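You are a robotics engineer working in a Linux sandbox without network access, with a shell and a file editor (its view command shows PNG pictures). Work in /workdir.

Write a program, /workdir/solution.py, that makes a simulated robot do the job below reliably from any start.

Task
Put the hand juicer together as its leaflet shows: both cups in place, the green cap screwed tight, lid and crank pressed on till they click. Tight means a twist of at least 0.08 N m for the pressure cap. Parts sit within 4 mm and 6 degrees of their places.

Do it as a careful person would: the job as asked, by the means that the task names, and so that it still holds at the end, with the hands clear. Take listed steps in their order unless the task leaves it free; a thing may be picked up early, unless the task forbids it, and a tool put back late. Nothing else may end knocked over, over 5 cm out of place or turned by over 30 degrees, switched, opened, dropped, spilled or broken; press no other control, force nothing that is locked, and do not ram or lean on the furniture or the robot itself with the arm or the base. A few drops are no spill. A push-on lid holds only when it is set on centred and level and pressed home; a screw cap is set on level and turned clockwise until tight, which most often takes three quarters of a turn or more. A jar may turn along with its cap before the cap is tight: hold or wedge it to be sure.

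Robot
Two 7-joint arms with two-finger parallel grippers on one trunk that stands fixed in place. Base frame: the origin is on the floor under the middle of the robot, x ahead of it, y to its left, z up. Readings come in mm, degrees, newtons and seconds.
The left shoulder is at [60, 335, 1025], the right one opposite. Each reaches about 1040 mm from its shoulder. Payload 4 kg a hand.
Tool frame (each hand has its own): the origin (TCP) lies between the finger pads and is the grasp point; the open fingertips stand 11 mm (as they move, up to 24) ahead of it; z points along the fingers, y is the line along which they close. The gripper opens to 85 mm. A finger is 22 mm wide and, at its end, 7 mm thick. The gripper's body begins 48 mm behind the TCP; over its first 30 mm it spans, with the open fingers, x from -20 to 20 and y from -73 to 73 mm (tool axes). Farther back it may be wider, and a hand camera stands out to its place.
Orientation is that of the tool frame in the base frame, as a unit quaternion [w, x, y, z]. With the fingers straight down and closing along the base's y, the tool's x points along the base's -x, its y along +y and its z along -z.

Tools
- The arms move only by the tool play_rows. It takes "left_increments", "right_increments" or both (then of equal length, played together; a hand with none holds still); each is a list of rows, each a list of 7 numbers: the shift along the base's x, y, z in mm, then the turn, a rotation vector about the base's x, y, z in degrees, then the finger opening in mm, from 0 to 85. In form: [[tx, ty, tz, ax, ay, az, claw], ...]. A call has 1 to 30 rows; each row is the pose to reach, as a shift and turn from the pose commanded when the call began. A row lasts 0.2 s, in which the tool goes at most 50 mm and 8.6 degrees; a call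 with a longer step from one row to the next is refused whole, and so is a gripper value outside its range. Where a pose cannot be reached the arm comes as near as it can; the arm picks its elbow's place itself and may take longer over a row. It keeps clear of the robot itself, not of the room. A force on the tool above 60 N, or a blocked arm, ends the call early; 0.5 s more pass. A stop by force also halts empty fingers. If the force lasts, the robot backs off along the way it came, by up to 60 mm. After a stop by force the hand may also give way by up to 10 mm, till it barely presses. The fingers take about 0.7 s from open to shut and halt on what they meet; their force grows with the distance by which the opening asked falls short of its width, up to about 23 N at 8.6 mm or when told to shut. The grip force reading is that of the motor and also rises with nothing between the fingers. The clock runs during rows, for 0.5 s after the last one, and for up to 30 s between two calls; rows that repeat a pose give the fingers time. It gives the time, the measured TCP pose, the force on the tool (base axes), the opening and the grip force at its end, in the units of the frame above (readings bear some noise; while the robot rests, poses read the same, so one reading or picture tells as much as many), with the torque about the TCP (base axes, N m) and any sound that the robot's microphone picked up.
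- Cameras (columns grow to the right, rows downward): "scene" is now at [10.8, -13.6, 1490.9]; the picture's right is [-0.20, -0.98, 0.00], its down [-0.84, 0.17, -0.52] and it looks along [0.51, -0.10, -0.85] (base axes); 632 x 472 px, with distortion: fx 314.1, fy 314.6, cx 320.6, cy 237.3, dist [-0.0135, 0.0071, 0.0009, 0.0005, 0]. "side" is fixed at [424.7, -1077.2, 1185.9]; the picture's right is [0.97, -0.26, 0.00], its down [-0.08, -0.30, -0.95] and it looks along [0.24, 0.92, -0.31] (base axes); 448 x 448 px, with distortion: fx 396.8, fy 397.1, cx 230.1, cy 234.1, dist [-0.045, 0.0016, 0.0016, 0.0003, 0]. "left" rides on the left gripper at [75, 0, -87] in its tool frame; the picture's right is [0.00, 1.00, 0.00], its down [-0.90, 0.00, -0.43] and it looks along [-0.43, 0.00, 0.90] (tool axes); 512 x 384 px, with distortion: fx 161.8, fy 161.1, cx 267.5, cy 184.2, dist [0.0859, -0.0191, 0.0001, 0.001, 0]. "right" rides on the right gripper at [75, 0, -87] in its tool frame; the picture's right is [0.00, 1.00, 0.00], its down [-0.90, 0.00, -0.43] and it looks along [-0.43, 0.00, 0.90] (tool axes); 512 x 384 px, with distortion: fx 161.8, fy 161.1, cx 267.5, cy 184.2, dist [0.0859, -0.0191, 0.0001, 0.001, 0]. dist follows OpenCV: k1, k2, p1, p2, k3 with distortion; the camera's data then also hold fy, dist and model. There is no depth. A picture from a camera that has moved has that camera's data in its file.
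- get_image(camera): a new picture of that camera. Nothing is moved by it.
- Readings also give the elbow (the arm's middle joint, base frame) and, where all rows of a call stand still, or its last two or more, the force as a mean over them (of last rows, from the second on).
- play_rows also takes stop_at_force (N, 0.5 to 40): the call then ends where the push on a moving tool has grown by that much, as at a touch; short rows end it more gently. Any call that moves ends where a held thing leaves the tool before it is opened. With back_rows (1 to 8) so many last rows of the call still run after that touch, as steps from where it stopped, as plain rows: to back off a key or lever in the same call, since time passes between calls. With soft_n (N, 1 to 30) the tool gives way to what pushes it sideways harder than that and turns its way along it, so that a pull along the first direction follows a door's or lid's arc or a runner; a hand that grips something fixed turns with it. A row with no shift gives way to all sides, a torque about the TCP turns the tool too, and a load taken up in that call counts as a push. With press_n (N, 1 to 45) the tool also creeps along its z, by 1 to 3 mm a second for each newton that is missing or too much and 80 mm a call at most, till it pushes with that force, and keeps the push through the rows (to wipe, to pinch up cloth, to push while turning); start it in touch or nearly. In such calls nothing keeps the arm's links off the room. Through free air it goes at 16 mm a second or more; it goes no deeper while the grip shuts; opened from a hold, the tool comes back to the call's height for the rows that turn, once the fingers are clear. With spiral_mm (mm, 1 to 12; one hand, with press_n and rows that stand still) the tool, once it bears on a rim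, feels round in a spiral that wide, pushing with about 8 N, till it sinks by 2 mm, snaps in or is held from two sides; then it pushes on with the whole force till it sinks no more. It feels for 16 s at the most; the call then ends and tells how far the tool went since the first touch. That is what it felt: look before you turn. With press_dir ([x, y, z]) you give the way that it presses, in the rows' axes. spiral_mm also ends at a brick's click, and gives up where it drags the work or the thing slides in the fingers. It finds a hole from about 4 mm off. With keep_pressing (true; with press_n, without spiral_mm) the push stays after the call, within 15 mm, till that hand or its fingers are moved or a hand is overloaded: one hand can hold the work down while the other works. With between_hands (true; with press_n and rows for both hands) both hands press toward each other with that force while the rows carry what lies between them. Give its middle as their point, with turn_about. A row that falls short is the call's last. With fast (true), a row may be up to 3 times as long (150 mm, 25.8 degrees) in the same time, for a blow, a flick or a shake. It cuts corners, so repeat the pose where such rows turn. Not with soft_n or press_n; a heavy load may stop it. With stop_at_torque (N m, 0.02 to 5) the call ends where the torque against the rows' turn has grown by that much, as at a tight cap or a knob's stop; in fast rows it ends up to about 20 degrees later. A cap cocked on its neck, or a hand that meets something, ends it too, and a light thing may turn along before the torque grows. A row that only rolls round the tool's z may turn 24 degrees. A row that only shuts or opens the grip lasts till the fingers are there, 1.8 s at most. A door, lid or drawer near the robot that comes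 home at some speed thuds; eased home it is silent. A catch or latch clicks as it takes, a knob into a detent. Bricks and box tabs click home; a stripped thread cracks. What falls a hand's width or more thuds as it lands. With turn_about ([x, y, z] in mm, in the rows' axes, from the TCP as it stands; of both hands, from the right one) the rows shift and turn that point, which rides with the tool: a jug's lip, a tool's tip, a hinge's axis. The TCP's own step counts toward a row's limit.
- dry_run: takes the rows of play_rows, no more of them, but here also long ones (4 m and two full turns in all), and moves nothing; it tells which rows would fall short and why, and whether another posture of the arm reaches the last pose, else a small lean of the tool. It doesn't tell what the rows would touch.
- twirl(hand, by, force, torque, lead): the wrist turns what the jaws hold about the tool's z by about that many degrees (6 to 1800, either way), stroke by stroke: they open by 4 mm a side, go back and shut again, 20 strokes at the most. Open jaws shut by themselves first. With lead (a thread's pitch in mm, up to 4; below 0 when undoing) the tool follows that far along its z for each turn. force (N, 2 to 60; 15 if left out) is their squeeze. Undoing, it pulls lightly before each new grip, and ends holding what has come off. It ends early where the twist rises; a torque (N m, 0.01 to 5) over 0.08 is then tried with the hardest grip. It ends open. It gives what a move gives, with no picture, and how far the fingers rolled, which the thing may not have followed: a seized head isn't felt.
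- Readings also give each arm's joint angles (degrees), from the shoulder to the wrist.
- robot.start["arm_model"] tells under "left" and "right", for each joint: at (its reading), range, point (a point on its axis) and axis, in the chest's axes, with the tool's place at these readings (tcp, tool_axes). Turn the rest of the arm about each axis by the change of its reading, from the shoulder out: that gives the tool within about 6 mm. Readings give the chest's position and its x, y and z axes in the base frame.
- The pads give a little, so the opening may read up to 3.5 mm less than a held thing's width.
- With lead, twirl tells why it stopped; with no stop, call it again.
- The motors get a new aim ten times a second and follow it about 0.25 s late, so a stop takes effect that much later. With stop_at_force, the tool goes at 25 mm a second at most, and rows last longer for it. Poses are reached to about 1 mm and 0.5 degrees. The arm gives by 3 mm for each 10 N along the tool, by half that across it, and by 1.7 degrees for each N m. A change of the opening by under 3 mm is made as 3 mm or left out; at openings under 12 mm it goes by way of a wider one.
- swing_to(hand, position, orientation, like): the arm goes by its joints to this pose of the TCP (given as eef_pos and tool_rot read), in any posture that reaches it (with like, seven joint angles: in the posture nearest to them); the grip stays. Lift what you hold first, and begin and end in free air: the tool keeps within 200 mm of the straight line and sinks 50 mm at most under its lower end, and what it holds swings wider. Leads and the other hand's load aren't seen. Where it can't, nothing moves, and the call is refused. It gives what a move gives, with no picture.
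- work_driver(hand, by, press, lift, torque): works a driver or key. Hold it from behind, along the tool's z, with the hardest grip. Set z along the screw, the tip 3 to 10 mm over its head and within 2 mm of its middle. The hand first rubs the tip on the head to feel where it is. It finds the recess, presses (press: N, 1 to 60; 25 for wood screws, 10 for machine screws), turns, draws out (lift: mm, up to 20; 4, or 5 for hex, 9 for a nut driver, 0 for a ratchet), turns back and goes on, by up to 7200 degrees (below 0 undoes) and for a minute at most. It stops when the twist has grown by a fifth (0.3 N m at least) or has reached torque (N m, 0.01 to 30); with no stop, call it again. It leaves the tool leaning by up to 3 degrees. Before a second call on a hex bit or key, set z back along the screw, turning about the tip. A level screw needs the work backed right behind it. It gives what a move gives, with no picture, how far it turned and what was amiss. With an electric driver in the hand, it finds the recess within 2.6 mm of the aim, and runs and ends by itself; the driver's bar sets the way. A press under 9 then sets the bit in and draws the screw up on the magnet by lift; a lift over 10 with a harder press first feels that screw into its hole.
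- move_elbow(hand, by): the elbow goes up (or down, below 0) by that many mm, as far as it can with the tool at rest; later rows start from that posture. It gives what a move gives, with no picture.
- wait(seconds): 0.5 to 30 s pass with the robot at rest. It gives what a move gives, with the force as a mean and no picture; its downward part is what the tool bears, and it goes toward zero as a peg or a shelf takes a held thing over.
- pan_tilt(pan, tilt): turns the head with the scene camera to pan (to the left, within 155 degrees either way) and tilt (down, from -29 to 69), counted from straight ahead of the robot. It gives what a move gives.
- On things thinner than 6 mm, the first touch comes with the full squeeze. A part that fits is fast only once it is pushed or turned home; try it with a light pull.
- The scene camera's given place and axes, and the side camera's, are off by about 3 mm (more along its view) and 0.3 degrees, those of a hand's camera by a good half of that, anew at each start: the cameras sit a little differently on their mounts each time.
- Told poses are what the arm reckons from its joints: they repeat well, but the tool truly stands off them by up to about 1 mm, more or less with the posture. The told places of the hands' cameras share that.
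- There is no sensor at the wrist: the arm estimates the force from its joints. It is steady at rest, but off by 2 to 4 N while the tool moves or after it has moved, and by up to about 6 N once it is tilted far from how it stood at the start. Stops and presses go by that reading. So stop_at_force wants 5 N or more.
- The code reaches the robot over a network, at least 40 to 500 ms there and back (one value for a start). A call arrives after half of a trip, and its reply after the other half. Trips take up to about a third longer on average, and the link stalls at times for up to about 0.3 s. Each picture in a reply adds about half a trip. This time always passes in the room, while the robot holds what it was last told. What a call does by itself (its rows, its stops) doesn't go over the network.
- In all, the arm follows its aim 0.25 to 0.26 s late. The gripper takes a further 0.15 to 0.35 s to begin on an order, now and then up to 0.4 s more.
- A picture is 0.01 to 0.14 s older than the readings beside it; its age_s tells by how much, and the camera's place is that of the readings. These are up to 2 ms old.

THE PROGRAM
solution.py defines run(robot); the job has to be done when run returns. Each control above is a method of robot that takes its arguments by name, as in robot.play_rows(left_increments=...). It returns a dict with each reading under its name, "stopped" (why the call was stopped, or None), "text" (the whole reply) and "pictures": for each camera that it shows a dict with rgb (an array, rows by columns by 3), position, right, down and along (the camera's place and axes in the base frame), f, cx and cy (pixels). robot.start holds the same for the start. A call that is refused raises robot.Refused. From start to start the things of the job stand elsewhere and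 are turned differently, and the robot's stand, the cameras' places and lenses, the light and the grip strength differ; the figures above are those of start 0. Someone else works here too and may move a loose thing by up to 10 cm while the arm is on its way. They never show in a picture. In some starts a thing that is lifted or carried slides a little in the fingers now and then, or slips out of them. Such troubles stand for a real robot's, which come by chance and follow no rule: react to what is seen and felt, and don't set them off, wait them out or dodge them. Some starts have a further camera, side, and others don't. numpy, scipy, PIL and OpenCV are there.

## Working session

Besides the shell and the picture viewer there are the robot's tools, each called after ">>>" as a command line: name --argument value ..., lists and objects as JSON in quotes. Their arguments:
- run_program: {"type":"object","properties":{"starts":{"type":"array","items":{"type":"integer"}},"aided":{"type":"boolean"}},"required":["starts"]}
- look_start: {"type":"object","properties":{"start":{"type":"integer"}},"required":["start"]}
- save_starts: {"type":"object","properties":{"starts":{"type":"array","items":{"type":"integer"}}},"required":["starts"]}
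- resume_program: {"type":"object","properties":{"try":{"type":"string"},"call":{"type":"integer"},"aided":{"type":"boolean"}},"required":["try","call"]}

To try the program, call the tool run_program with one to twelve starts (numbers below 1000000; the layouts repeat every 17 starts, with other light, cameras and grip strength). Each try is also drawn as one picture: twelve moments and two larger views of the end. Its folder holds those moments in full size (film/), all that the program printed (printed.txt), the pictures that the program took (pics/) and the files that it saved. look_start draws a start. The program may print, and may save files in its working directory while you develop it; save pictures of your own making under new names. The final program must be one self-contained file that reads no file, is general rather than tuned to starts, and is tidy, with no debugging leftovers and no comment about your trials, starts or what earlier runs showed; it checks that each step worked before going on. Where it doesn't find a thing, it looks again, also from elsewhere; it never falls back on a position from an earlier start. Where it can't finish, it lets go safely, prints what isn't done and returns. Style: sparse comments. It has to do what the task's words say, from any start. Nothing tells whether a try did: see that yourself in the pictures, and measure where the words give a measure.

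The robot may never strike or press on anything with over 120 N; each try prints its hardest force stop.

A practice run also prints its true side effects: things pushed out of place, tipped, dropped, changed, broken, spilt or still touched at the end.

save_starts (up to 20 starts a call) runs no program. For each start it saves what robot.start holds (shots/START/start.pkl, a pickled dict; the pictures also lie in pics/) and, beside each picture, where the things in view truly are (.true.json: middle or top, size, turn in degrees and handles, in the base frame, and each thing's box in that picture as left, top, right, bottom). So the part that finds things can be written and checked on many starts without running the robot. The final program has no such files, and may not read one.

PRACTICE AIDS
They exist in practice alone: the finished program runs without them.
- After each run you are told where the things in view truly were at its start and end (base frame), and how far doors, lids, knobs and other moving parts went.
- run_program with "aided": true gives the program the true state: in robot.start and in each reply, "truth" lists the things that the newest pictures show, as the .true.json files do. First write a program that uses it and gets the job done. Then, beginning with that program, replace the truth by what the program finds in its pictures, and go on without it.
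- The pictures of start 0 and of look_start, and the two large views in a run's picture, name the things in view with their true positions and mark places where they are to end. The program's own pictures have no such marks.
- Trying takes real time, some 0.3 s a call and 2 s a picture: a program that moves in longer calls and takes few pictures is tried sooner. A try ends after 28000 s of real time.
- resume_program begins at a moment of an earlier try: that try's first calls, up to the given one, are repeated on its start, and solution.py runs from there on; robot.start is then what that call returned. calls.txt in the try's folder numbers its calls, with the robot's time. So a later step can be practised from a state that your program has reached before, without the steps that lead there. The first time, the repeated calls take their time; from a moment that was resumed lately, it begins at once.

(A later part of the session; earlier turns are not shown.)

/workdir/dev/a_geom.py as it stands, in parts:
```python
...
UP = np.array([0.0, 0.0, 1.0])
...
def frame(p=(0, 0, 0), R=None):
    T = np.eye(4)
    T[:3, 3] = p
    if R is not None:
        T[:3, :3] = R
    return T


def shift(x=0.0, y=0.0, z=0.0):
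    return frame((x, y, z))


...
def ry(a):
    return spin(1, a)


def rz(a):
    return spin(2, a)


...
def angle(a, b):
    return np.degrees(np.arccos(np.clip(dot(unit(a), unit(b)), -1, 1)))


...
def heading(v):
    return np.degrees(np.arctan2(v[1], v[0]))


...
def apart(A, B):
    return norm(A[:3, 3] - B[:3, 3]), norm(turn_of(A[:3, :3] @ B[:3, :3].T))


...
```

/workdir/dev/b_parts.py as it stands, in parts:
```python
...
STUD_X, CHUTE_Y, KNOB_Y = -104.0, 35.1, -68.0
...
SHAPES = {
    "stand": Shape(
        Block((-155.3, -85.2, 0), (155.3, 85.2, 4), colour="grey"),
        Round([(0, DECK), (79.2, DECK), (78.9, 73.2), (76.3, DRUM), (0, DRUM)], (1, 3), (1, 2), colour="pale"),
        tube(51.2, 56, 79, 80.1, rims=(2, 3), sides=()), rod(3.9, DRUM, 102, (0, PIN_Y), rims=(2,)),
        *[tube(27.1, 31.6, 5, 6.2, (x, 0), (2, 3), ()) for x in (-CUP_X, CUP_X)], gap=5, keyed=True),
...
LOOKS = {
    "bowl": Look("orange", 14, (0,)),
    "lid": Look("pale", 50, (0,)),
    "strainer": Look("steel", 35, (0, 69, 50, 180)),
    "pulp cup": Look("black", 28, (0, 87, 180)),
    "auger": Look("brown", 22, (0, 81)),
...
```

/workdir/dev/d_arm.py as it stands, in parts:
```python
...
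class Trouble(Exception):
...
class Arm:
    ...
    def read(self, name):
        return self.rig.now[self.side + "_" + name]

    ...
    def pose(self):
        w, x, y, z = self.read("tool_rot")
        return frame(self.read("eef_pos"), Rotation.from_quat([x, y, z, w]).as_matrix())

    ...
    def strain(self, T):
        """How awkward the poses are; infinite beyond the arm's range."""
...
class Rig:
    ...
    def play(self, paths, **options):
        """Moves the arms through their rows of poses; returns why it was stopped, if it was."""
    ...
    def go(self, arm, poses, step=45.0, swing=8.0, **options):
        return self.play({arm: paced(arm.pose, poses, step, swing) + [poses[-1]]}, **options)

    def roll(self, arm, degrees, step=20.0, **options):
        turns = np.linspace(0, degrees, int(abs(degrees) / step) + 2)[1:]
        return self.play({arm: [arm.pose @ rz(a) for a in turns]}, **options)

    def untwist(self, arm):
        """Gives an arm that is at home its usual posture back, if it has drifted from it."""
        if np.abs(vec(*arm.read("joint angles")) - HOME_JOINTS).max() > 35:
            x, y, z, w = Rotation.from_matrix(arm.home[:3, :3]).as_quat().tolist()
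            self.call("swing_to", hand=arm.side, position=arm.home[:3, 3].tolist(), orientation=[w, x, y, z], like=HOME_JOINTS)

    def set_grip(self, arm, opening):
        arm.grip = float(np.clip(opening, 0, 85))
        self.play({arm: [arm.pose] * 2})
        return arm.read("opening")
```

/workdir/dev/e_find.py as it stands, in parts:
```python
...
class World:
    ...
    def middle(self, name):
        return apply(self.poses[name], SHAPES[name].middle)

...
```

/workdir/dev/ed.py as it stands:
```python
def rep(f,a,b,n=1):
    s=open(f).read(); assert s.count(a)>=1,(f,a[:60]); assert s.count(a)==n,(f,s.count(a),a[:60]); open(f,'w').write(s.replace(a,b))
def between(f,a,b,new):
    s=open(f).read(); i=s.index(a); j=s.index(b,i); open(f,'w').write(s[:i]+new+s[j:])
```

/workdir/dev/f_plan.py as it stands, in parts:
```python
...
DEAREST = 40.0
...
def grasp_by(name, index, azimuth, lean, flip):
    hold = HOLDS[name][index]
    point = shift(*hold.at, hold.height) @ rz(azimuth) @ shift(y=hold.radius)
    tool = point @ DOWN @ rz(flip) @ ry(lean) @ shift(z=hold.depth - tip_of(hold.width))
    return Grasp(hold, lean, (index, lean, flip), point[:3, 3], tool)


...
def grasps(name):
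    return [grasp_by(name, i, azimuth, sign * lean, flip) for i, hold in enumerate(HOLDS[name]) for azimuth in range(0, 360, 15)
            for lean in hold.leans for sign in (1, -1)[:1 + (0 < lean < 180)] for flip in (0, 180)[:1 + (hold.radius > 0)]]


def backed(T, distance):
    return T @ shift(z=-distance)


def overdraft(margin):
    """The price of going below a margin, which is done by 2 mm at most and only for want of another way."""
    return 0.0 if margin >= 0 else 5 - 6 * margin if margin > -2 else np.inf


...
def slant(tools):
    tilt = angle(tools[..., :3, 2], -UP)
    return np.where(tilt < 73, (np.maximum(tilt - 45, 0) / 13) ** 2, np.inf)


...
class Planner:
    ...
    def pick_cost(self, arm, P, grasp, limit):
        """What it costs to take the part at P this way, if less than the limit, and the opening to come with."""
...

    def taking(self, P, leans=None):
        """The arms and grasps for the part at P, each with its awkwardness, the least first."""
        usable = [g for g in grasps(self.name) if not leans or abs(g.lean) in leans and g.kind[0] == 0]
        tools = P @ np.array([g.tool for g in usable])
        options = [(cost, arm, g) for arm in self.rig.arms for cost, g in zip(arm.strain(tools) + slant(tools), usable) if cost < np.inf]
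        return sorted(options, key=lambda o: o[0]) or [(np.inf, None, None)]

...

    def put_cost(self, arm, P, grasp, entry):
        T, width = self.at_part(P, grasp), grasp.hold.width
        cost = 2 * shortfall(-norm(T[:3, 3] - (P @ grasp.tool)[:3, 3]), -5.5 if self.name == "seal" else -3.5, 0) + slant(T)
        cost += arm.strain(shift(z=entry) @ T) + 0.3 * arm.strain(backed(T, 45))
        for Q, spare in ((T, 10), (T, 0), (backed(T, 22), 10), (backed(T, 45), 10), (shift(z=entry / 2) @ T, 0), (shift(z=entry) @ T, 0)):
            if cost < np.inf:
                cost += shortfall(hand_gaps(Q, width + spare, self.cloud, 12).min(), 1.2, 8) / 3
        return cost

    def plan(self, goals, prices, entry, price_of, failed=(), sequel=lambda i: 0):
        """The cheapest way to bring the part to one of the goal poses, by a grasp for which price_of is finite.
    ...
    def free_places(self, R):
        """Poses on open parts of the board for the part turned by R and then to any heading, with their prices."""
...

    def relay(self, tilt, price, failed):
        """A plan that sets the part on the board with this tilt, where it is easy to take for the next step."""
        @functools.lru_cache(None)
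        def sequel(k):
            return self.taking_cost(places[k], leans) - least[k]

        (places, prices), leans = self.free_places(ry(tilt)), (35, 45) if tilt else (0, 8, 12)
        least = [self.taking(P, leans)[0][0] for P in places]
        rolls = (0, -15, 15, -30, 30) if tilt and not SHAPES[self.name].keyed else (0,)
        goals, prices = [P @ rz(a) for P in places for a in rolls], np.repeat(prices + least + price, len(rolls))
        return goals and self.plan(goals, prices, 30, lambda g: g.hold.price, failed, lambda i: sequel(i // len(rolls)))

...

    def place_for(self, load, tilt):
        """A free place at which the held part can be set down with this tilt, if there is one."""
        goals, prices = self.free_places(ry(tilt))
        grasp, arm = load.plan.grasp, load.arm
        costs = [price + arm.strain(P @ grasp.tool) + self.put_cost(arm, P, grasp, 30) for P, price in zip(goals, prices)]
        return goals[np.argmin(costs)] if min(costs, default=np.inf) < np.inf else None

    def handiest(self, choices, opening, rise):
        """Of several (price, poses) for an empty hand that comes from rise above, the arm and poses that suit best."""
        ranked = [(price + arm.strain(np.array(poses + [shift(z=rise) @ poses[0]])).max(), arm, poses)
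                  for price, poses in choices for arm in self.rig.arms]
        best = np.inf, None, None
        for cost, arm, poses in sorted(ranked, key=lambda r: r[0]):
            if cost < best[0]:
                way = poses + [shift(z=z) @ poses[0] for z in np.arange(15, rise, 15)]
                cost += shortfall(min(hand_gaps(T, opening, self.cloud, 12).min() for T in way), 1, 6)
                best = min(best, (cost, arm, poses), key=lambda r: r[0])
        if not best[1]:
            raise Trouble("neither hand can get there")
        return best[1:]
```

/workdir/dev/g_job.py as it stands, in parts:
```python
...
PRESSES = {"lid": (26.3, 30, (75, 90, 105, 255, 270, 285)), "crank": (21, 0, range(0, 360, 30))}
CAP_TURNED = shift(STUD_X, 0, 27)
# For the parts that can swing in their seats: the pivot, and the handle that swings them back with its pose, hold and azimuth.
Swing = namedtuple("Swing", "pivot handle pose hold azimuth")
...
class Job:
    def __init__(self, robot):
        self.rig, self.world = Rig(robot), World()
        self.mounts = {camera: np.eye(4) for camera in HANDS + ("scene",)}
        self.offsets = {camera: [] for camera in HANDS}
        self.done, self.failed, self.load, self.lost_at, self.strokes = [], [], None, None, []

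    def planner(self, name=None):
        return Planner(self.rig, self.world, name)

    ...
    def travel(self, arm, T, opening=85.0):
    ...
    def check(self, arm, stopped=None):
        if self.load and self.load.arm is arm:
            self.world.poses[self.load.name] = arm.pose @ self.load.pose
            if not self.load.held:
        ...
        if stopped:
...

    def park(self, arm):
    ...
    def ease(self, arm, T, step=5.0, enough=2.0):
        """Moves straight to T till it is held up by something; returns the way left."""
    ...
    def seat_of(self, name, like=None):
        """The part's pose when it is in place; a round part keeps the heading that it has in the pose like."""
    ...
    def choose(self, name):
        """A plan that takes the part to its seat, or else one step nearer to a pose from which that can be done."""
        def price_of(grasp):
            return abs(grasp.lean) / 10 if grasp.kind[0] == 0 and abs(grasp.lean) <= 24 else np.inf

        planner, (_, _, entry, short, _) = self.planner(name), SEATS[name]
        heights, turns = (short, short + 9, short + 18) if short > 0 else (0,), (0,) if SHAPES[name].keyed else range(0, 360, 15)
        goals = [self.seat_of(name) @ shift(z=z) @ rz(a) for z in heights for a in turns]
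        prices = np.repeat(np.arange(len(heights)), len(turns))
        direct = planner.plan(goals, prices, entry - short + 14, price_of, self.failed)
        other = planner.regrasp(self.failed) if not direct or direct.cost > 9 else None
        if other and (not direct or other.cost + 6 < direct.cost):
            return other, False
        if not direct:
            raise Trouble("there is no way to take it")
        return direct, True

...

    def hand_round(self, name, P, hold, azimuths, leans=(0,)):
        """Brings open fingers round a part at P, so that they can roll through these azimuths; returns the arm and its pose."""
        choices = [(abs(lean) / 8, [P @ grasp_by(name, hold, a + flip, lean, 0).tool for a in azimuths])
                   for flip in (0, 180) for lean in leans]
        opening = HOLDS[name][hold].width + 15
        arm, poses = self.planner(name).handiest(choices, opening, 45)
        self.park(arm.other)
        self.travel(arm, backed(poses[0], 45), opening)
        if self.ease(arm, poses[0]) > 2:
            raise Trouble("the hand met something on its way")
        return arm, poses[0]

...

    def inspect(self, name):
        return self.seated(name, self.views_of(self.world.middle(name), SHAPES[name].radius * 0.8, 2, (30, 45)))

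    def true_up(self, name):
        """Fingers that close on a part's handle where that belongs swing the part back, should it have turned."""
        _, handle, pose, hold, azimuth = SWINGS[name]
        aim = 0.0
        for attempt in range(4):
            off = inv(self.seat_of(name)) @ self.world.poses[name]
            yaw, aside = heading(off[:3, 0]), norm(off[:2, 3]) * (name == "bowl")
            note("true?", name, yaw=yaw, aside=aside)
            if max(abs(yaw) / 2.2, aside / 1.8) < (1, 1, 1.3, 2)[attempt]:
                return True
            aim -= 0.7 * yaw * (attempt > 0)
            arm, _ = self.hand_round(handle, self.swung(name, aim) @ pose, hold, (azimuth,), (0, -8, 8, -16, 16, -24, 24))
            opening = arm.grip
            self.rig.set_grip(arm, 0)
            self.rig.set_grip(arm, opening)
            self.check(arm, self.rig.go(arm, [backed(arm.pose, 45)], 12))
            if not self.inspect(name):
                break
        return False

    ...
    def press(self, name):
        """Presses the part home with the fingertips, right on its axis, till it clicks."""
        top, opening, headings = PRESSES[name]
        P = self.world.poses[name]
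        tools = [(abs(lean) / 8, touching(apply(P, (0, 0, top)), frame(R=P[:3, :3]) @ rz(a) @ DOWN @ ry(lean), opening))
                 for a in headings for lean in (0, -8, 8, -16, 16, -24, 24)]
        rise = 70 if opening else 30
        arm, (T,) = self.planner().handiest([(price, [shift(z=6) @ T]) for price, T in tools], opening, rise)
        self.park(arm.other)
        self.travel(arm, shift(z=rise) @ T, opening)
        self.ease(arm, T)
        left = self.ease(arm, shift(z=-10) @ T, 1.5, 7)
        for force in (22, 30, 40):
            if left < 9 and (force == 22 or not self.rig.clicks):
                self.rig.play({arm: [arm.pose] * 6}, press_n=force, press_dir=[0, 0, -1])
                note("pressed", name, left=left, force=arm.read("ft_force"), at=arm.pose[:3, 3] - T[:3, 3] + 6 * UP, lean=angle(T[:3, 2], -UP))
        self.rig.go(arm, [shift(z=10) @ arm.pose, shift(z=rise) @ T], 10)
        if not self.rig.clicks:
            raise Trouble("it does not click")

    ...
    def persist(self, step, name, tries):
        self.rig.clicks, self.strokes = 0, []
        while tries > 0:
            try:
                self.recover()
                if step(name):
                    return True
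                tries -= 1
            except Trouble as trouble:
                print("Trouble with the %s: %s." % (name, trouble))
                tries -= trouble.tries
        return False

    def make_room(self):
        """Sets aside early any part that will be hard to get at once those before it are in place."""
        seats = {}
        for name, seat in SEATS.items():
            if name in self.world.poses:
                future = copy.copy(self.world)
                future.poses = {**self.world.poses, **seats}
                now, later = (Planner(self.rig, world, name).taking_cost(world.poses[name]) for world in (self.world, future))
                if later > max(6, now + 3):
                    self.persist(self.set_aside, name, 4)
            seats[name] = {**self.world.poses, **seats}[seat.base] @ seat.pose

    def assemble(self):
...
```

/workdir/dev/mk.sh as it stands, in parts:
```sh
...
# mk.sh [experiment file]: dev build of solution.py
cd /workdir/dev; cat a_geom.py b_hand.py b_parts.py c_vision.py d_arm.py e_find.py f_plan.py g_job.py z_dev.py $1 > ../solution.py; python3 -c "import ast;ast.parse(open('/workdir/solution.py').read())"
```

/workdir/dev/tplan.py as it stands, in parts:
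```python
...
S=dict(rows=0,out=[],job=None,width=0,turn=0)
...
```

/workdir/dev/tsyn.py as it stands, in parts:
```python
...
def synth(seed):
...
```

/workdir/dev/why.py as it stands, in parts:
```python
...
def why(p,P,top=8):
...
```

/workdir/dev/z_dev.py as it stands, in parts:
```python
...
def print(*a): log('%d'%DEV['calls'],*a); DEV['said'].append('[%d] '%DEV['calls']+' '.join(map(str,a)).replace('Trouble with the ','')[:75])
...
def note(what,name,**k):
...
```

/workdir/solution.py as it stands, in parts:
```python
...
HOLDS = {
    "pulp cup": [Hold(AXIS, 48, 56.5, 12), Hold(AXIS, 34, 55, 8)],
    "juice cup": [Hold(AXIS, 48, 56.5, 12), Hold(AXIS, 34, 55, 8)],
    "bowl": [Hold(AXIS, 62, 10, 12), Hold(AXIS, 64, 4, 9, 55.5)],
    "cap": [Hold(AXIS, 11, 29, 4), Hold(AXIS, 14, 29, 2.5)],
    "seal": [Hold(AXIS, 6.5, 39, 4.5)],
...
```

```bash
cd /workdir/dev; cat > t.py <<'EOF'
from tplan import *
for i in range(17):
    P,M,T=pickle.load(open(f'world{i}.pkl','rb'))
    print(i,P['stand'][:2,3].round(),round(heading(P['stand'][:3,0])),P['board'][:2,3].round(), 'far part', max((round(P[k][0,3]),k) for k in LOOKS))
EOF
python3 t.py; cat why.py; cat e_find.py
```

```text
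0 [651. -95.] -91 [631. -95.] far part (798, 'strainer')
1 [660. -59.] -94 [640. -57.] far part (803, 'strainer')
2 [617. -75.] -91 [597. -75.] far part (755, 'cap')
3 [493. -13.] -90 [473. -14.] far part (676, 'juice cup')
4 [508.  95.] -91 [488.  96.] far part (676, 'strainer')
5 [644. -48.] -90 [624. -49.] far part (757, 'strainer')
6 [515.  95.] -88 [495.  93.] far part (659, 'strainer')
7 [ 569. -112.] -88 [ 549. -112.] far part (709, 'cap')
8 [572.  29.] -86 [552.  27.] far part (694, 'pusher')
9 [587. -52.] -90 [568. -53.] far part (748, 'pusher')
10 [565. -18.] -90 [545. -19.] far part (708, 'strainer')
11 [516. -15.] -87 [496. -15.] far part (700, 'strainer')
12 [682.  -7.] -89 [661.  -8.] far part (803, 'cap')
13 [665. -20.] 92 [539.   6.] far part (630, 'strainer')
14 [618.  18.] -87 [599.  17.] far part (791, 'cap')
15 [550.  11.] -89 [529.  11.] far part (662, 'crank')
16 [611. 114.] -89 [591. 113.] far part (738, 'strainer')
from tplan import *
import collections
np.set_printoptions(precision=1,suppress=True,linewidth=200)
def why(p,P,top=8):
    rows=[]
    for c,arm,g in p.taking(P):
        T,width=p.at_part(P,g),g.hold.width
        touch,own=apply(inv(T)@P,g.point),apply(P,SHAPES[p.name].cloud); closed=hand_gaps(T,width,own,5)
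        way=[T,backed(T,22),backed(T,45)]+[arm.raised(backed(T,45),T[2,3]+z) for z in(75,120)]; o=min(width+12,85)
        m=dict(depth=tip_of(width)-touch[2]-2,side=7-abs(touch[0]),pad=closed[:2].min()+2.5,links=closed[2:].min()-.3,own=min(hand_gaps(Q,o,own,5).min() for Q in way[:3])-2,floor=p.hand_over_floor(T,o)-.8,strain=9 if arm.strain(way[2])<np.inf else -1)
        if min(m.values())<-4: continue
        m.update({'w%d'%k:hand_gaps(Q,o,p.cloud,12).min()-2.5 for k,Q in enumerate(way)})
        rows.append((min(m.values()),c,arm.side,g.kind,{k:round(float(v),1) for k,v in m.items() if v<.3},T[:3,2]))
    for r in sorted(rows,key=lambda r:-r[0])[:top]: print('%.1f c%.1f'%r[:2],*r[2:])


# ---------------------------------------------------------------- finding things

LOOSE, CELL = (8, 8, 6, 12, 12, 12), 4.0
SURE, LIKELY = 0.33, 0.2
UNLIKE = {"green": ("grey", "pale", "black", "orange", None), "orange": ("grey", "pale", "black", "steel", None),
          "brown": ("grey", "pale"), "black": ("pale",), "steel": ("pale",)}


def tilt_of(T):
    return angle(T[:3, 2], UP)


def floor_plan(height):
    return np.mgrid[150:1200:CELL, -780:780:CELL, height:height + 0.5][..., 0].transpose(1, 2, 0)


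def mosaic(views, grid, layers):
    """For the places of a grid, the weighted sums of the values and of the masks that layers gives for each view."""
    found, seen = np.zeros((2,) + grid.shape[:2])
    for view in views:
        (values, mask), uv = layers(view), view.project(grid)
        weight = np.minimum(1, (2 * view.focal[0] / norm(grid - view.eye)) ** 2) * unit(view.eye - grid)[..., 2] ** 2
        found += sample(values * mask, uv) * weight
        seen += sample(mask, uv) * weight
    return found, seen


class World:
    """Where each thing is believed to be."""

    def __init__(self):
        self.poses, self.table, self.upset = {}, None, set()

    def others(self, *without):
        return [(SHAPES[n], T) for n, T in self.poses.items() if n not in without]

    def middle(self, name):
        return apply(self.poses[name], SHAPES[name].middle)

    def ground(self, points, margin=0.0):
        def over(name):
            local = np.abs(apply(inv(self.poses[name]), points)[..., :2])
            return (local < SHAPES[name].solids[0].half[:2] + margin).all(-1)

        return np.where(over("stand"), BOARD_Z + DECK, np.where(over("board"), BOARD_Z, TABLE_Z))

    def level_at(self, points, name):
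        """The height at which that part would rest, be it on the stand's drum or on what stands there."""
        middle, height = self.poses["stand"][:2, 3], self.ground(points)
        height = np.where(norm(points[..., :2] - middle) < 76, BOARD_Z + DRUM, height)
        for other, radius, top in (("bowl", 52, 5), ("seal", 20, 9), ("strainer", 40, 4), ("lid", 59, 26)):
            if other != name and other in self.poses and norm(self.poses[other][:2, 3] - middle) < 10:
                height = np.where(norm(points[..., :2] - middle) < radius, self.poses[other][2, 3] + top, height)
        return height

    def rested(self, name, T):
        hull = apply(T, SHAPES[name].hull)
        return shift(z=self.level_at(hull.mean(0), name) - hull[:, 2].min()) @ T

    def find_fixture(self, name, view, xs, ys, yaws, z, lean=0.0):
        shape, others = SHAPES[name], self.others(name, "board")
        tries = [scan(shape, shift(x, y, z) @ rz(yaw) @ ry(lean), [view], (), 60, 6, False)
                 for x in xs for y in ys for yaw in yaws]
        poses = [fit(shape, T, [view], (20, 20, 0, 0, 0, 6), others, (5, 4, 3, 2, 1.5))
                 for _, T in sorted(tries, key=lambda t: -t[0])[:8]]
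        score, T = max(((support(shape, T, [view], others)[0], T) for T in poses), key=lambda t: t[0])
        if score > 0.3:
            self.poses[name] = T
        return score > 0.3

    def find_stand(self, view):
        return self.find_fixture("stand", view, range(380, 800, 110), range(-330, 340, 110), range(-180, 0, 9), BOARD_Z)

    def refitted(self, name, views, radius=18, swing=4):
        """The pose of a level thing near where it was."""
        shape, others, T = SHAPES[name], self.others(name, "board"), self.poses[name]
        tries = [scan(shape, nudged(T, np.r_[0, 0, 0, 0, 0, a]), views, others, radius, 2, False) for a in np.linspace(-swing, swing, 9)]
        return fit(shape, max(tries, key=lambda t: t[0])[1], views, (3, 3, 0, 0, 0, swing / 4), others, (3, 2, 1.5, 1.2))

    def find_surroundings(self, views):
        """From an overview whose first picture is the head's: the cameras' mounts, the stand, the leaflet, the board."""
        head, stand = views[0], SHAPES["stand"]
        first = self.poses["stand"]
        calibrate(views[1:], stand, first, np.zeros(6), 0.0)
        self.poses["stand"] = self.refitted("stand", views[1:])
        head.mount[:3, 3] += (self.poses["stand"] - first)[:3, 3] @ head.pose[:3, :3]
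        T = calibrate(views, stand, self.poses["stand"], (3, 3, 0.5, 0, 0, 1), 0.1)
        pin = Shape(stand.solids[3], gap=2)
        self.poses["stand"] = max((T, T @ rz(180)), key=lambda T: support(pin, T, views)[0])
        if self.find_fixture("leaflet", head, range(700, 1000, 110), range(-550, 560, 110), range(-20, 21, 4), TABLE_Z, LEAFLET_LEAN):
            self.poses["leaflet"] = self.refitted("leaflet", views)
        self.poses["board"] = self.find_slab(SHAPES["board"], views, lambda v: v.tones[..., 1], range(-110, -70))
        self.poses["board"] = self.refitted("board", views, 8)
        self.poses["ring"] = self.poses["board"] @ shift(*RING)
        for view in views:
            view.balance(self.poses["board"])
        self.table = self.find_slab(TABLE, views, lambda v: np.clip(v.tones[..., 0] - v.tones[..., 2], -0.3, 0.3), range(-96, -83))

    def find_slab(self, shape, views, measure, yaws):
        """The pose near the stand in which the measure drops most across the slab's outline."""
        grid = floor_plan(TABLE_Z + shape.middle[2])
        found, seen = mosaic(views, grid, lambda v: (measure(v), v.free))
        offsets, tries = np.mgrid[-110:111, -165:166, 0:1][..., 0].transpose(1, 2, 0) * CELL, []
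        known = np.minimum(seen * 3, 1)
        for yaw in yaws:
            edge = (np.abs(apply(rz(-yaw), offsets)) - shape.solids[0].half)[..., :2].max(-1)
            inside, outside = (cv2.filter2D(found / (seen + 1e-6) * known, -1, 1.0 * band) / (cv2.filter2D(known, -1, 1.0 * band) + 1e-6)
                               for band in (np.abs(edge + 7) < 7, np.abs(edge - 7) < 7))
            contrast = np.where(norm(grid - self.poses["stand"][:3, 3]) < 300, inside - outside, -np.inf)
            tries.append((contrast.max(), shift(*grid.reshape(-1, 3)[contrast.argmax(), :2], TABLE_Z) @ rz(yaw)))
        return max(tries, key=lambda t: t[0])[1]

    def odd_colour(self, view, name):
        """How much more of the part's colour the pixels have than board or table, and which of them count."""
        colour = LOOKS[name].colour
        table, board, taken = np.zeros((3,) + view.free.shape, np.uint8)
        view.paint(table, apply(self.table, TABLE.skin))
        view.paint(board, apply(self.poses["board"], SHAPES["board"].skin))
        for other, T in self.others(name, "board"):
            for solid, corners in zip(other.solids, other.corners):
                if other is SHAPES["leaflet"] or solid.colour not in UNLIKE.get(colour, ()):
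                    view.paint(taken, apply(T, filled(corners) if len(corners) == 8 else corners))
        mask = view.free * table * (1 - cv2.dilate(taken, np.ones((5, 5), np.uint8)))
        like = view.like(colour)
        usual = [np.median(like[part]) if part.any() else 0 for part in (mask * board > 0, mask * (1 - board) > 0)]
        return like - np.where(board, *usual).astype(np.float32), mask

    def spots(self, name, views):
        """Places where the part's colour stands out all round and no known thing accounts for it, the best first."""
        colour, radius, _ = LOOKS[name]
        shape = SHAPES[name]
        grid = floor_plan(0)
        grid[..., 2] = self.level_at(grid, name) + 0.8 * shape.skin[shape.colours == colour, 2].mean()
        found, seen = mosaic(views, grid, lambda v: self.odd_colour(v, name))
        found, seen = (cv2.GaussianBlur(x, (0, 0), 0.5 * radius / CELL) for x in (found, seen))
        level, reach = found / (seen + 0.2), (1.6 * radius + 10) / CELL
        around = [np.roll(level, np.round(reach * vec(np.cos(a), np.sin(a))).astype(int), (0, 1)) for a in np.arange(8) * np.pi / 4]
        peaks = level - np.maximum(np.sort(around, 0)[-3], 0)
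        peaks[peaks < cv2.dilate(peaks, np.ones((11, 11), np.uint8))] = 0
        if name not in self.upset:
            peaks[(np.abs(apply(inv(self.poses["board"]), grid))[..., :2] > (410 + 130, 165 + 130)).any(-1)] = 0
        order = np.argsort(-peaks.ravel())[:10]
        return [grid.reshape(-1, 3)[i] for i in order if peaks.ravel()[i] > max(0.01, 0.15 * peaks.max())]

    def anchor(self, name):
        shape = SHAPES[name]
        return shape.skin[shape.colours == LOOKS[name].colour].mean(0)

    def rests(self, name, spot):
        shape = SHAPES[name]
        turns = np.linspace(0, 360, int(np.clip(shape.radius * 0.6, 12, 72)), endpoint=False)
        for tilt in LOOKS[name].tilts:
            if tilt < 180 or name in self.upset:
                for yaw in turns if tilt % 180 or shape.keyed else (0,):
                    T = rz(yaw) @ ry(tilt)
                    yield tilt, self.rested(name, frame(spot - apply(T, self.anchor(name))) @ T)

    def tipped(self, name, T):
        """The pose T tipped over the board's edge, if it is near one."""
        shape, board = SHAPES[name], self.poses["board"]
        middle = apply(inv(board) @ T, shape.middle)
        for k, half in enumerate((410, 165)):
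            if abs(abs(middle[k]) - half) < 0.8 * shape.radius:
                outward = board[:3, k] * np.sign(middle[k])
                for tilt in (12, 25):
                    P = nudged(T, np.r_[0, 0, 0, np.cross(UP, outward) * tilt], shape.middle)
                    yield shift(z=TABLE_Z + 2 - apply(P, shape.hull)[:, 2].min()) @ P

    def crowded(self, name, T):
        """Whether the pose T reaches into another thing, or into or behind the leaflet."""
        skin = apply(T, SHAPES[name].skin[::3])
        if "leaflet" in self.poses:
            p = apply(inv(self.poses["leaflet"]), skin)
            if ((p[:, 0] > 4) & (np.abs(p[:, 1]) < 210)).mean() > 0.05:
                return True
        return any((shape.distance(apply(inv(P), skin)) < -4).mean() > 0.1 for shape, P in self.others(name)
                   if norm(apply(P, shape.middle) - skin[0]) < shape.radius + 2 * SHAPES[name].radius)

    def score(self, name, T, views):
        shape, others = SHAPES[name], self.others(name)
        return support(shape, T, views, others)[0] * np.sqrt(colouring(shape, T, views, others))

    def settle(self, name, T, views, reaches=(5, 4, 3, 2, 1.5, 1.2)):
        """Fits a loose part's pose; one that is nearly upright on the board or table is made exactly so."""
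        shape, others = SHAPES[name], self.others(name)
        T = fit(shape, T, views, LOOSE[:5] + (12 * shape.keyed,), others, reaches, T[:3, :3])
        level = self.rested(name, frame(T[:3, 3]) @ rz(heading(T[:3, 0])))
        if tilt_of(T) < 12 and abs(level[2, 3] - T[2, 3]) < 5:
            level = shift(*(apply(T, shape.middle) - apply(level, shape.middle))[:2]) @ level
            level = fit(shape, level, views, (4, 4, 0.3, 0, 0, 4 * shape.keyed), others, reaches[-3:])
            if support(shape, level, views, others)[0] > 0.92 * support(shape, T, views, others)[0]:
                return level
        return T if shape.keyed else frame(T[:3, 3]) @ rz(heading(T[:3, 2])) @ ry(tilt_of(T))

    @staticmethod
    def nearest(views, spot, others):
        return sorted((v for v in views if v.shows(spot, others)), key=lambda v: norm(v.eye - spot) / v.focal[0])[:5]

    def search_at(self, name, spot, views):
        """Poses for a loose part near the spot, each with its score."""
        shape, others = SHAPES[name], self.others(name)
        near, tries = self.nearest(views, spot, others), {}
        for tilt, T in self.rests(name, spot) if near else ():
            tries.setdefault(tilt, []).append(scan(shape, T, near[:4], others, 21, 3))
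        best, found = max([s for group in tries.values() for s, _ in group], default=0), []
        for group in tries.values():
            for s, T in sorted(group, key=lambda t: -t[0])[:3]:
                if s > max(0.5 * best, 0.02):
                    starts = [self.rested(name, T)] + [scan(shape, P, near[:4], others, 12, 3)[1] for P in self.tipped(name, T)]
                    found += [self.settle(name, P, near) for P in starts]
        return [(self.score(name, T, near), T) for T in found if not self.crowded(name, T)]

    def best(self, name, found, views):
        """The best of the scored poses, or one that looks much like it: a lid turned round, a cup end for end."""
        score, T = max(found, key=lambda t: t[0], default=(0.0, None))
        if score:
            near, twins = self.nearest(views, T[:3, 3] + 30 * UP, self.others(name)) or views, []
            if name == "lid":
                twins = sorted((T @ rz(a) for a in range(0, 360, 8)), key=lambda P: -self.score(name, P, near))[:2]
            elif name.endswith("cup") and tilt_of(T) > 60:
                twins = [T @ shift(z=SHAPES[name].hull[:, 2].max()) @ rx(180)]
            for P in (self.settle(name, P, near) for P in twins):
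                score, T = max((score, T), (self.score(name, P, near), P), key=lambda t: t[0])
        return score, T

    def orient_cap(self, views):
        """Turns the cap's pose end for end if its hole shows at the wrong end; returns whether an end was seen."""
        T, votes = self.poses["cap"], []
        flipped = T @ shift(z=18) @ rx(180)
        disc = np.array([apply(rz(a), (r, 0, 0)) for r in (1.5, 4, 8.5, 10.5) for a in range(0, 360, 30)])
        slope = disc + UP
        for view, (end, sign) in itertools.product(views, ((T, 1), (flipped, -1))):
            facing = end[:3, 2] @ unit(end[:3, 3] - view.eye)
            if facing > 0.45 and all(view.shows(p, self.others("cap")) for p in apply(end, disc[36::3])):
                tone = sample(view.tones[..., 1], view.project(apply(end, disc)))
                odd = tone[:24] - slope[:24] @ np.linalg.lstsq(slope[24:], tone[24:], rcond=None)[0]
                votes.append(facing * sign * np.sign(np.sqrt(np.mean(odd ** 2)) - 0.16))
        note("ends", "cap", votes=votes)
        if sum(votes) < 0:
            self.poses["cap"] = self.settle("cap", flipped, views, (2, 1.5, 1.2))
        return bool(votes)

    def search(self, name, views, spots=()):
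        """The best pose for a loose part where its colour shows or at the given spots, with its score."""
        found = []
        for spot in self.spots(name, views) + list(spots):
            found += self.search_at(name, spot, views)
            if any(score > 0.48 for score, _ in found):
                break
        return self.best(name, found, views)

    def find_again(self, name, views):
        """The best pose near the believed one or, if that is a poor match, anywhere in the pictures."""
        T = self.settle(name, self.poses[name], views)
        found = [(self.score(name, T, views), T)] + self.search_at(name, apply(self.poses[name], self.anchor(name)), views)
        near = self.best(name, found, views)
        return near if near[0] > SURE else max(near, self.search(name, views), key=lambda t: t[0])

    def follow(self, names, views):
        """Finds again those of these parts that are no longer seen where they were."""
        for name in names:
            share, length = support(SHAPES[name], self.poses[name], views, self.others(name))
            if length > 100 and share < 0.2:
                score, T = self.find_again(name, views)
                note("follow", name, share=share, score=score, by=0 if T is None else apart(T, self.poses[name])[0])
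                if score > SURE:
                    self.poses[name] = T

    def anchored(self, name, point, views):
        """Refits a level thing about a point of it, and gives the views shifted so that each agrees with the result."""
        def fitted(seen_in, freedom):
            return fit(shape, self.poses[name], seen_in, freedom, self.others(name), (3, 2, 1.5, 1.2),
                       pivot=apply(inv(self.poses[name]), point), focus=70)

        shape = SHAPES[name]
        self.poses[name] = fitted(views, (1.5, 1.5, 0.15, 0, 0, 0.5 * (shape.keyed and name != "stand")))
        return [v.shifted((self.poses[name] - fitted([v], (0.7, 0.7, 0.7, 0, 0, 0)))[:3, 3]) for v in views]
```

```bash
cd /workdir/dev; cp -r ../dev /tmp/dev_ctx8_start 2>/dev/null; time python3 tsyn.py 7 8 12 13 29
```

```text
7 stand 669 63 -93: STOP lid at [ 675. -228.  779.] tilt 0 | 26s
8 stand 687 -42 -87: near164 right ['<genexpr>', 'peer', 'travel', 'go'], STOP lid at [ 722. -329.  779.] tilt 0 | 28s
12 stand 679 -71 -93: Trouble with the cap: neither hand can get there., STOP cap at [685.  32. 870.] tilt 0 | 9s
13 stand 752 81 88: Trouble with the cap: neither hand can get there., STOP cap at [748. -23. 870.] tilt 0 | 11s
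29 stand 591 4 -92: Trouble with the cap: there is no way to take it., STOP cap at [767. 155. 754.] tilt 90 | 23s
real	0m59.338s
user	1m29.888s
sys	0m6.225s
```

```bash
cd /workdir/dev; cat > t.py <<'EOF'
from ed import *
f='f_plan.py'
between(f,'    def taking(self, P, leans=None):','    def put_cost(','''    def taking(self, P, usable, onward=(0, 0)):
        """The arms and grasps for the part at P, the least awkward first; onward is each arm's price for what follows."""
        tools = P @ np.array([g.tool for g in usable])
        options = [(cost, arm, g) for arm, more in zip(self.rig.arms, onward)
                   for cost, g in zip(arm.strain(tools) + slant(tools) + more, usable) if cost < np.inf]
        return sorted(options, key=lambda o: o[0]) or [(np.inf, None, None)]

    def taking_cost(self, P, usable, onward=(0, 0)):
        best = DEAREST
        for cost, arm, grasp in self.taking(P, usable, onward):
            if cost >= best or best < 1:
                break
            best = min(best, cost + self.pick_cost(arm, P, grasp, best - cost)[0])
        return best

''')
print(open('ed.py').read())
EOF
python3 t.py; grep -n "def put_cost" f_plan.py; sed -n 150,185p f_plan.py
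```

```text
def rep(f,a,b,n=1):
    s=open(f).read(); assert s.count(a)>=1,(f,a[:60]); assert s.count(a)==n,(f,s.count(a),a[:60]); open(f,'w').write(s.replace(a,b))
def between(f,a,b,new):
    s=open(f).read(); i=s.index(a); j=s.index(b,i); open(f,'w').write(s[:i]+new+s[j:])

189:    def put_cost(self, arm, P, grasp, entry):
        T = P @ grasp.tool
        return shift(z=max(0, 1.5 - self.hand_over_floor(T, grasp.hold.width))) @ T

    def pick_cost(self, arm, P, grasp, limit):
        """What it costs to take the part at P this way, if less than the limit, and the opening to come with."""
        T, width = self.at_part(P, grasp), grasp.hold.width
        touch, own = apply(inv(T) @ P, grasp.point), apply(P, SHAPES[self.name].cloud)
        closed = hand_gaps(T, width, own, 5)
        margins = tip_of(width) - touch[2] - 2, 7 - abs(touch[0]), closed[:2].min() + 2.5, closed[2:].min() - 0.3
        base = sum(map(overdraft, margins)) + norm(T[:3, 3] - (P @ grasp.tool)[:3, 3]) / 4
        way_in = [T, backed(T, 22), backed(T, 45)] + [arm.raised(backed(T, 45), T[2, 3] + z) for z in (75, 120)]
        best = np.inf, None
        for spare, price in ((22, 0), (12, 1)):
            opening, cost = min(width + spare, 85), base + price
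            if cost < limit:
                cost += shortfall(min(hand_gaps(Q, opening, own, 5).min() for Q in way_in[:3]), 2, 4.5)
                cost += shortfall(self.hand_over_floor(T, opening), 0.8, 1.2) + 0.3 * arm.strain(way_in[2])
            for Q in way_in:
                if cost < limit:
                    cost += shortfall(hand_gaps(Q, opening, self.cloud, 12).min(), 2.5, 10) / 2
            if cost < limit:
                best = limit, _ = cost, opening
        return best

    def taking(self, P, usable, onward=(0, 0)):
        """The arms and grasps for the part at P, the least awkward first; onward is each arm's price for what follows."""
        tools = P @ np.array([g.tool for g in usable])
        options = [(cost, arm, g) for arm, more in zip(self.rig.arms, onward)
                   for cost, g in zip(arm.strain(tools) + slant(tools) + more, usable) if cost < np.inf]
        return sorted(options, key=lambda o: o[0]) or [(np.inf, None, None)]

    def taking_cost(self, P, usable, onward=(0, 0)):
        best = DEAREST
        for cost, arm, grasp in self.taking(P, usable, onward):
            if cost >= best or best < 1:
                break
```

```bash
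cd /workdir/dev; cat > t.py <<'EOF'
from ed import *
f='f_plan.py'
between(f,'    def relay(self, tilt, price, failed):','    def place_for(','''    def relay(self, tilt, price, failed, seats):
        """A plan that sets the part on the board with this tilt, where it is easy to take for the next step."""
        @functools.lru_cache(None)
        def sequel(k):
            return self.taking_cost(places[k], usable, onward) - least[k]

        usable = [g for g in grasps(self.name) if g.kind[0] == 0 and (35 <= abs(g.lean) <= 45 if tilt else seating_price(g) < np.inf)]
        (places, prices), onward = self.free_places(ry(tilt)), (0, 0)
        if seats and not tilt:
            tools = np.array(seats)[:, None] @ np.array([g.tool for g in usable])
            onward = np.array([arm.strain(tools).min(0) for arm in self.rig.arms]) + [seating_price(g) for g in usable]
            onward -= min(onward.min(), DEAREST)
        least = [self.taking(P, usable, onward)[0][0] for P in places]
        rolls = (0, -15, 15, -30, 30) if tilt and not SHAPES[self.name].keyed else (0,)
        goals, prices = [P @ rz(a) for P in places for a in rolls], np.repeat(prices + least + price, len(rolls))
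        return goals and self.plan(goals, prices, 30, lambda g: g.hold.price, failed, lambda i: sequel(i // len(rolls)))

    def regrasp(self, failed, seats=()):
        """A plan that stands the part upright on the board, or else lays it so that this can be done next."""
        plans = []
        for tilt, price in [(0, 0)] + [(t, 6) for t in LOOKS[self.name].tilts if 60 < abs(t) < 120]:
            if not any(plan.cost < price for plan in plans):
                plans += filter(None, [self.relay(tilt, price, failed, seats)])
        return min(plans, key=lambda plan: plan.cost, default=None)

''')
rep(f,'''def backed(T, distance):''','''def seating_price(grasp):
    return abs(grasp.lean) / 10 if grasp.kind[0] == 0 and abs(grasp.lean) <= 24 else np.inf


def backed(T, distance):''')
rep(f,'''"""The price of going below a margin, which is done by 2 mm at most and only for want of another way."""
    return 0.0 if margin >= 0 else 5 - 6 * margin if margin > -2 else np.inf''','''"""The price of going below a margin, which is done by 3 mm at most and only for want of another way."""
    return 0.0 if margin >= 0 else 5 - 6 * margin if margin > -3 else np.inf''')
rep(f,'''        ranked = [(price + arm.strain(np.array(poses + [shift(z=rise) @ poses[0]])).max(), arm, poses)''','''        ranked = [(price + arm.strain(np.array(poses + [shift(z=rise) @ poses[0]])).max(), arm, poses)''')
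f='g_job.py'
rep(f,'''        def price_of(grasp):
            return abs(grasp.lean) / 10 if grasp.kind[0] == 0 and abs(grasp.lean) <= 24 else np.inf

        planner, (_''','''        planner, (_''')
rep(f,'''entry - short + 14, price_of, self.failed)
        other = planner.regrasp(self.failed) if not direct or direct.cost > 9 else None
        if other and (not direct or other.cost + 6 < direct.cost):
            return other, False''','''entry - short + 14, seating_price, self.failed)
        above = [shift(z=entry - short + 14) @ goal for goal in goals[:len(turns)]]
        other = planner.regrasp(self.failed, above) if not direct or direct.cost > 9 else None
        if other and (not direct or other.cost + 6 + 4 * self.detours < direct.cost):
            self.detours += 1
            return other, False''')
rep(f,'''        self.done, self.failed, self.load, self.lost_at, self.strokes = [], [], None, None, []''','''        self.done, self.failed, self.load, self.lost_at = [], [], None, None
        self.strokes, self.detours = [], 0''')
rep(f,'''self.rig.clicks, self.strokes = 0, []''','''self.rig.clicks, self.strokes, self.detours = 0, [], 0''')
rep(f,'''.taking_cost(world.poses[name]) for''','''.taking_cost(world.poses[name], grasps(name)) for''')
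EOF
python3 t.py; sed -i 's/p.taking(P)/p.taking(P,grasps(p.name))/' why.py; time python3 tsyn.py 7 8 29
```

```text
7 stand 669 63 -93: STOP lid at [ 675. -228.  778.] tilt 0 | 28s
8 stand 687 -42 -87: near164 right ['<genexpr>', 'peer', 'travel', 'go'] | 23s
29 stand 591 4 -92: Trouble with the cap: there is no way to take it., STOP cap at [767. 155. 754.] tilt 90 | 23s
real	0m47.008s
user	1m10.477s
sys	0m3.444s
```

```bash
cd /workdir/dev; cat > t.py <<'EOF'
from tsyn import *
from why import why
job,d=synth(7)
try: job.assemble()
except Trouble as e: print(e)
print(S['out'])
p=job.planner('lid'); seat=job.seat_of('lid')
for arm in job.rig.arms:
    r=[(float(p.put_cost(arm,seat,g,106)),g.kind,round(heading(g.tool[:3,0]))) for g in grasps('lid') if seating_price(g)<np.inf]
    print(arm.side,sorted(r)[:6])
for k in LOOKS: print(k,job.world.middle(k).round())
pl,pr=p.free_places(ry(0)); print([P[:2,3].round() for P in pl[::12]])
job,d=synth(29); p=job.planner('cap'); why(p,job.world.poses['cap'])
EOF
python3 t.py
```

```text
the lid could not be put in place
['pul:l(0, 0) 0.0', 'jui:r(0, 0) 0.0', 'bow:l(0, 0) 0.4', 'cap:r(0, 24) 4.6', 'sea:l(0, 0) 0.5', 'str:r(0, 12) 6.5', 'aug:l(0, 12) 2.6', 'lid:r(0, 0)>[ 675. -228.] 3.3', 'lid:r(0, 0)>[ 675. -228.] 3.2', 'lid:r(0, 0)>[ 675. -228.] 3.2', 'lid:r(0, 0)>[ 675. -228.] 3.2', 'lid:r(0, 0)>[ 675. -228.] 3.2', 'lid:r(0, 0)>[ 675. -228.] 3.2', 'lid:r(0, 0)>[ 675. -228.] 3.2', 'lid:r(0, 0)>[ 675. -228.] 3.2', 'lid:r(0, 0)>[ 675. -228.] 3.2', 'lid:r(0, 0)>[ 675. -228.] 3.2', 'lid:r(0, 0)>[ 675. -228.] 3.2', 'lid:r(0, 0)>[ 675. -228.] 3.2']
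left [(0.12182783564487693, (0, 20, 0), 90), (0.30350492599861206, (0, 16, 0), 90), (0.633581332296302, (0, 24, 0), 90), (1.1545912897395496, (0, -20, 0), -90), (1.440268997022644, (0, -24, 0), -90), (7.34761601793425, (0, 12, 0), 75)]
right [(inf, (0, -24, 0), -165), (inf, (0, -24, 0), -150), (inf, (0, -24, 0), -135), (inf, (0, -24, 0), -120), (inf, (0, -24, 0), -105), (inf, (0, -24, 0), -90)]
bowl [679.  63. 872.]
lid [ 675. -228.  778.]
strainer [669.  63. 882.]
pulp cup [675. 181. 790.]
auger [669.  63. 921.]
seal [669.  63. 842.]
pusher [ 513. -325.  774.]
crank [488.  65. 765.]
cap [674. 167. 870.]
juice cup [664. -54. 790.]
[array([ 675., -228.]), array([ 735., -231.]), array([563., 358.]), array([ 637., -186.]), array([623., 355.]), array([ 634., -266.]), array([683., 352.]), array([743., 349.]), array([ 698., -169.]), array([561., 298.])]
-2.6 c0.8 right (0, -90, 0) {'depth': -2.3, 'pad': -0.7, 'own': 0.0, 'floor': -2.6} [ 0.7 -0.1 -0.7]
-3.1 c0.7 right (1, -90, 0) {'depth': -3.1, 'pad': 0.1, 'floor': -2.6} [ 0.7 -0.1 -0.7]
-3.3 c2.0 left (0, 125, 0) {'depth': -3.3, 'pad': -0.4, 'floor': -1.3} [ 0.4 -0.6 -0.7]
-12.2 c1.2 left (0, -125, 0) {'depth': -3.3, 'pad': -0.4, 'floor': -1.3, 'w0': -12.2, 'w1': -3.9, 'w2': -10.2} [ 0.4 -0.6 -0.7]
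-16.8 c0.5 left (0, 45, 0) {'depth': -3.4, 'pad': -0.8, 'own': -0.1, 'floor': -1.5, 'w0': -16.8, 'w1': -15.9, 'w2': -15.1} [ 0.4  0.7 -0.6]
-29.2 c0.4 left (0, -135, 0) {'depth': -3.4, 'pad': -1.1, 'own': 0.0, 'floor': -1.5, 'w0': -29.2, 'w1': -15.0, 'w2': -13.1} [ 0.3 -0.7 -0.6]
```

```bash
cd /workdir/dev; cat > t.py <<'EOF'
from ed import *
f='f_plan.py'
between(f,'    def relay(self, tilt, price, failed, seats):','        least = [self.taking','''    def seating_costs(self, seats, entry):
        """For each arm and each grasp that may seat the part: by how much that is dearer than by the best."""
        def cost(arm, grasp):
            strains = arm.strain(np.array(seats) @ grasp.tool)
            return strains.min() + seating_price(grasp) + self.put_cost(arm, seats[strains.argmin()], grasp, entry)

        costs = np.array([[cost(arm, g) for g in grasps(self.name) if seating_price(g) < np.inf] for arm in self.rig.arms])
        return costs - min(costs.min(), DEAREST)

    def relay(self, tilt, price, failed, onward):
        """A plan that sets the part on the board with this tilt, where it is easy to take for the next step."""
        @functools.lru_cache(None)
        def sequel(k):
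            return self.taking_cost(places[k], usable, onward) - least[k]

        usable = [g for g in grasps(self.name) if g.kind[0] == 0 and (35 <= abs(g.lean) <= 45 if tilt else seating_price(g) < np.inf)]
        places, prices = self.free_places(ry(tilt))
''')
rep(f,'def regrasp(self, failed, seats=()):','def regrasp(self, failed, onward=(0, 0)):')
rep(f,'self.relay(tilt, price, failed, seats)','self.relay(tilt, price, failed, (0, 0) if tilt else onward)')
f='g_job.py'
between(f,'        direct = planner.plan(goals, prices, entry - short + 14','        if other and (not direct','''        rise = entry - short + 14
        direct, other = planner.plan(goals, prices, rise, seating_price, self.failed), None
        if not direct or direct.cost > 9:
            other = planner.regrasp(self.failed, planner.seating_costs(goals, rise))
''')
EOF
python3 t.py; time python3 tsyn.py 7 8
```

```text
7 stand 669 63 -93:  | 33s
8 stand 687 -42 -87: near164 right ['<genexpr>', 'peer', 'travel', 'go'] | 27s
real	0m33.337s
user	0m56.113s
sys	0m3.564s
```

```bash
cd /workdir/dev; cat > t.py <<'EOF'
from ed import *
f='g_job.py'
between(f,'    def hand_round(','    def inspect(','''    def hand_round(self, name, P, hold, ways):
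        """Brings open fingers round a part at P in the best of these ways: a price, azimuths to turn through and a lean.

        Returns the arm and its poses at those azimuths.
        """
        choices = [(price, [P @ grasp_by(name, hold, a + flip, lean, 0).tool for a in azimuths])
                   for price, azimuths, lean in ways for flip in (0, 180)]
        opening = HOLDS[name][hold].width + 15
        arm, poses = self.planner(name).handiest(choices, opening, 45)
        self.park(arm.other)
        self.travel(arm, backed(poses[0], 45), opening)
        if self.ease(arm, poses[0]) > 2:
            raise Trouble("the hand met something on its way")
        return arm, poses

    def screw(self):
        """Turns the cap clockwise, stroke by stroke, till it keeps resisting with well over the twist asked."""
        P = self.world.poses["bowl"] @ CAP_TURNED
        arm, poses = self.hand_round("cap", P, 0, STROKES)
        stroke = apart(poses[0], poses[-1])[1]
        while sum(self.strokes[-5:]) < 4 and len(self.strokes) * stroke < 2500:
            self.check(arm, self.rig.go(arm, poses[:1]))
            if not 24 < self.rig.set_grip(arm, 0) < 35:
                self.rig.set_grip(arm, 44)
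                raise Trouble("the fingers missed it")
            stopped = self.rig.twist(arm, stroke, P[:3, 3], stop_at_torque=0.25)
            if stopped:
                self.rig.twist(arm, 8, P[:3, 3])
            held = arm.read("moment")[2]
            self.rig.set_grip(arm, 44)
            self.strokes.append(bool(stopped) or held - arm.read("moment")[2] > 0.12)
            note("stroke", "cap", n=len(self.strokes), rolled=apart(arm.pose, poses[0])[1], held=held, twist=held - arm.read("moment")[2])
        self.check(arm, self.rig.go(arm, [backed(arm.pose, 45)], 12))
        if sum(self.strokes[-5:]) < 4:
            print("The cap was not felt to get tight.")

''')
rep(f,'''pose, hold, (azimuth,), (0, -8, 8, -16, 16, -24, 24))''','''pose, hold, [(abs(lean) / 8, (azimuth,), lean) for lean in SLANTS])''')
rep(f,'''for a in headings for lean in (0, -8, 8, -16, 16, -24, 24)]''','''for a in headings for lean in SLANTS]''')
rep(f,'''CAP_TURNED = shift(STUD_X, 0, 27)
''','''SLANTS = (0, -8, 8, -16, 16, -24, 24)
CAP_TURNED = shift(STUD_X, 0, 27)
# Where the cap is too far off for an upright hand, a leaning one makes shorter strokes.
STROKES = [(0, (45, 0, -45), 0)] + [(4 + abs(lean) / 4, (a + 25, a, a - 25), lean) for a in (20, -20) for lean in SLANTS[1:5]]
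''')
f='d_arm.py'
between(f,'    def roll(self','    def untwist','''    def twist(self, arm, degrees, pivot, **options):
        """Turns a hand that points down clockwise about the upright through the pivot; one that does not lean just rolls."""
        turns = np.linspace(0, degrees, int(degrees / 20) + 2)[1:]
        if angle(arm.pose[:3, 2], -UP) < 4:
            return self.play({arm: [arm.pose @ rz(a) for a in turns]}, **options)
        return self.go(arm, [frame(pivot) @ rz(-a) @ frame(-pivot) @ arm.pose for a in turns], **options)

''')
EOF
python3 t.py; grep -n "rig.roll\|\.roll(" *.py | grep -v "^x\|np.roll"; time python3 tsyn.py 12 13; cat x9.py | head -40; ls ../runs | tail -22
```

```text
12 stand 679 -71 -93:  | 22s
13 stand 752 81 88: Trouble with the cap: neither hand can get there., STOP cap at [748. -23. 870.] tilt 0 | 12s

def experiment(robot):
    rng=np.random.default_rng(int(np.asarray(robot.start['pictures']['scene']['rgb'],np.int64).sum())%100003)
    P=dict(auger=.8,pusher=.6,strainer=.5,seal=.5,crank=.35,bowl=.3,lid=.35,cap=.3); P['pulp cup']=P['juice cup']=.25
    todo={n for n,p in P.items() if rng.random()<p}; log('will drop',todo)
    travel=Job.travel
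    def dropping(self,arm,T,opening=85.0):
        if self.load and self.load.arm is arm and self.load.name in todo:
            name=self.load.name; todo.discard(name)
            up,across,down=self.route(arm,T,opening); rows=paced(arm.pose,up+across)
            way=np.cumsum([apart(a,b)[0] for a,b in zip([arm.pose]+rows,rows)])
            k=min(int(np.searchsorted(way,rng.uniform(40,220))),len(rows)-1,24)
            part=[rows[min(i,len(rows)-1)] for i in range(k+5)]
            R=self.rig.rows(arm,arm.pose,part)
            for r in R[max(k-1,0):]: r[6]=min(self.load.width+25,85)
            self.rig.call('play_rows',**{arm.side+'_increments':R})
            self.rig.go(arm,[shift(z=25)@arm.pose]); self.rig.set_grip(arm,0)
            log('DROPPED',name,'at',_fmt((part[min(k+2,len(part)-1)]@self.load.pose)[:3,3]))
            self.check(arm)
        return travel(self,arm,T,opening)
    Job.travel=dropping
    _run(robot)
031_start113
031_start117
031_start118
032_start109
032_start113
033_start119
033_start120
033_start122
033_start124
033_start125
033_start131
033_start132
033_start133
033_start134
034_start121
034_start126
034_start128
034_start129
034_start135
034_start141
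034_start142
034_start148
real	0m22.239s
user	0m30.984s
sys	0m2.639s
```

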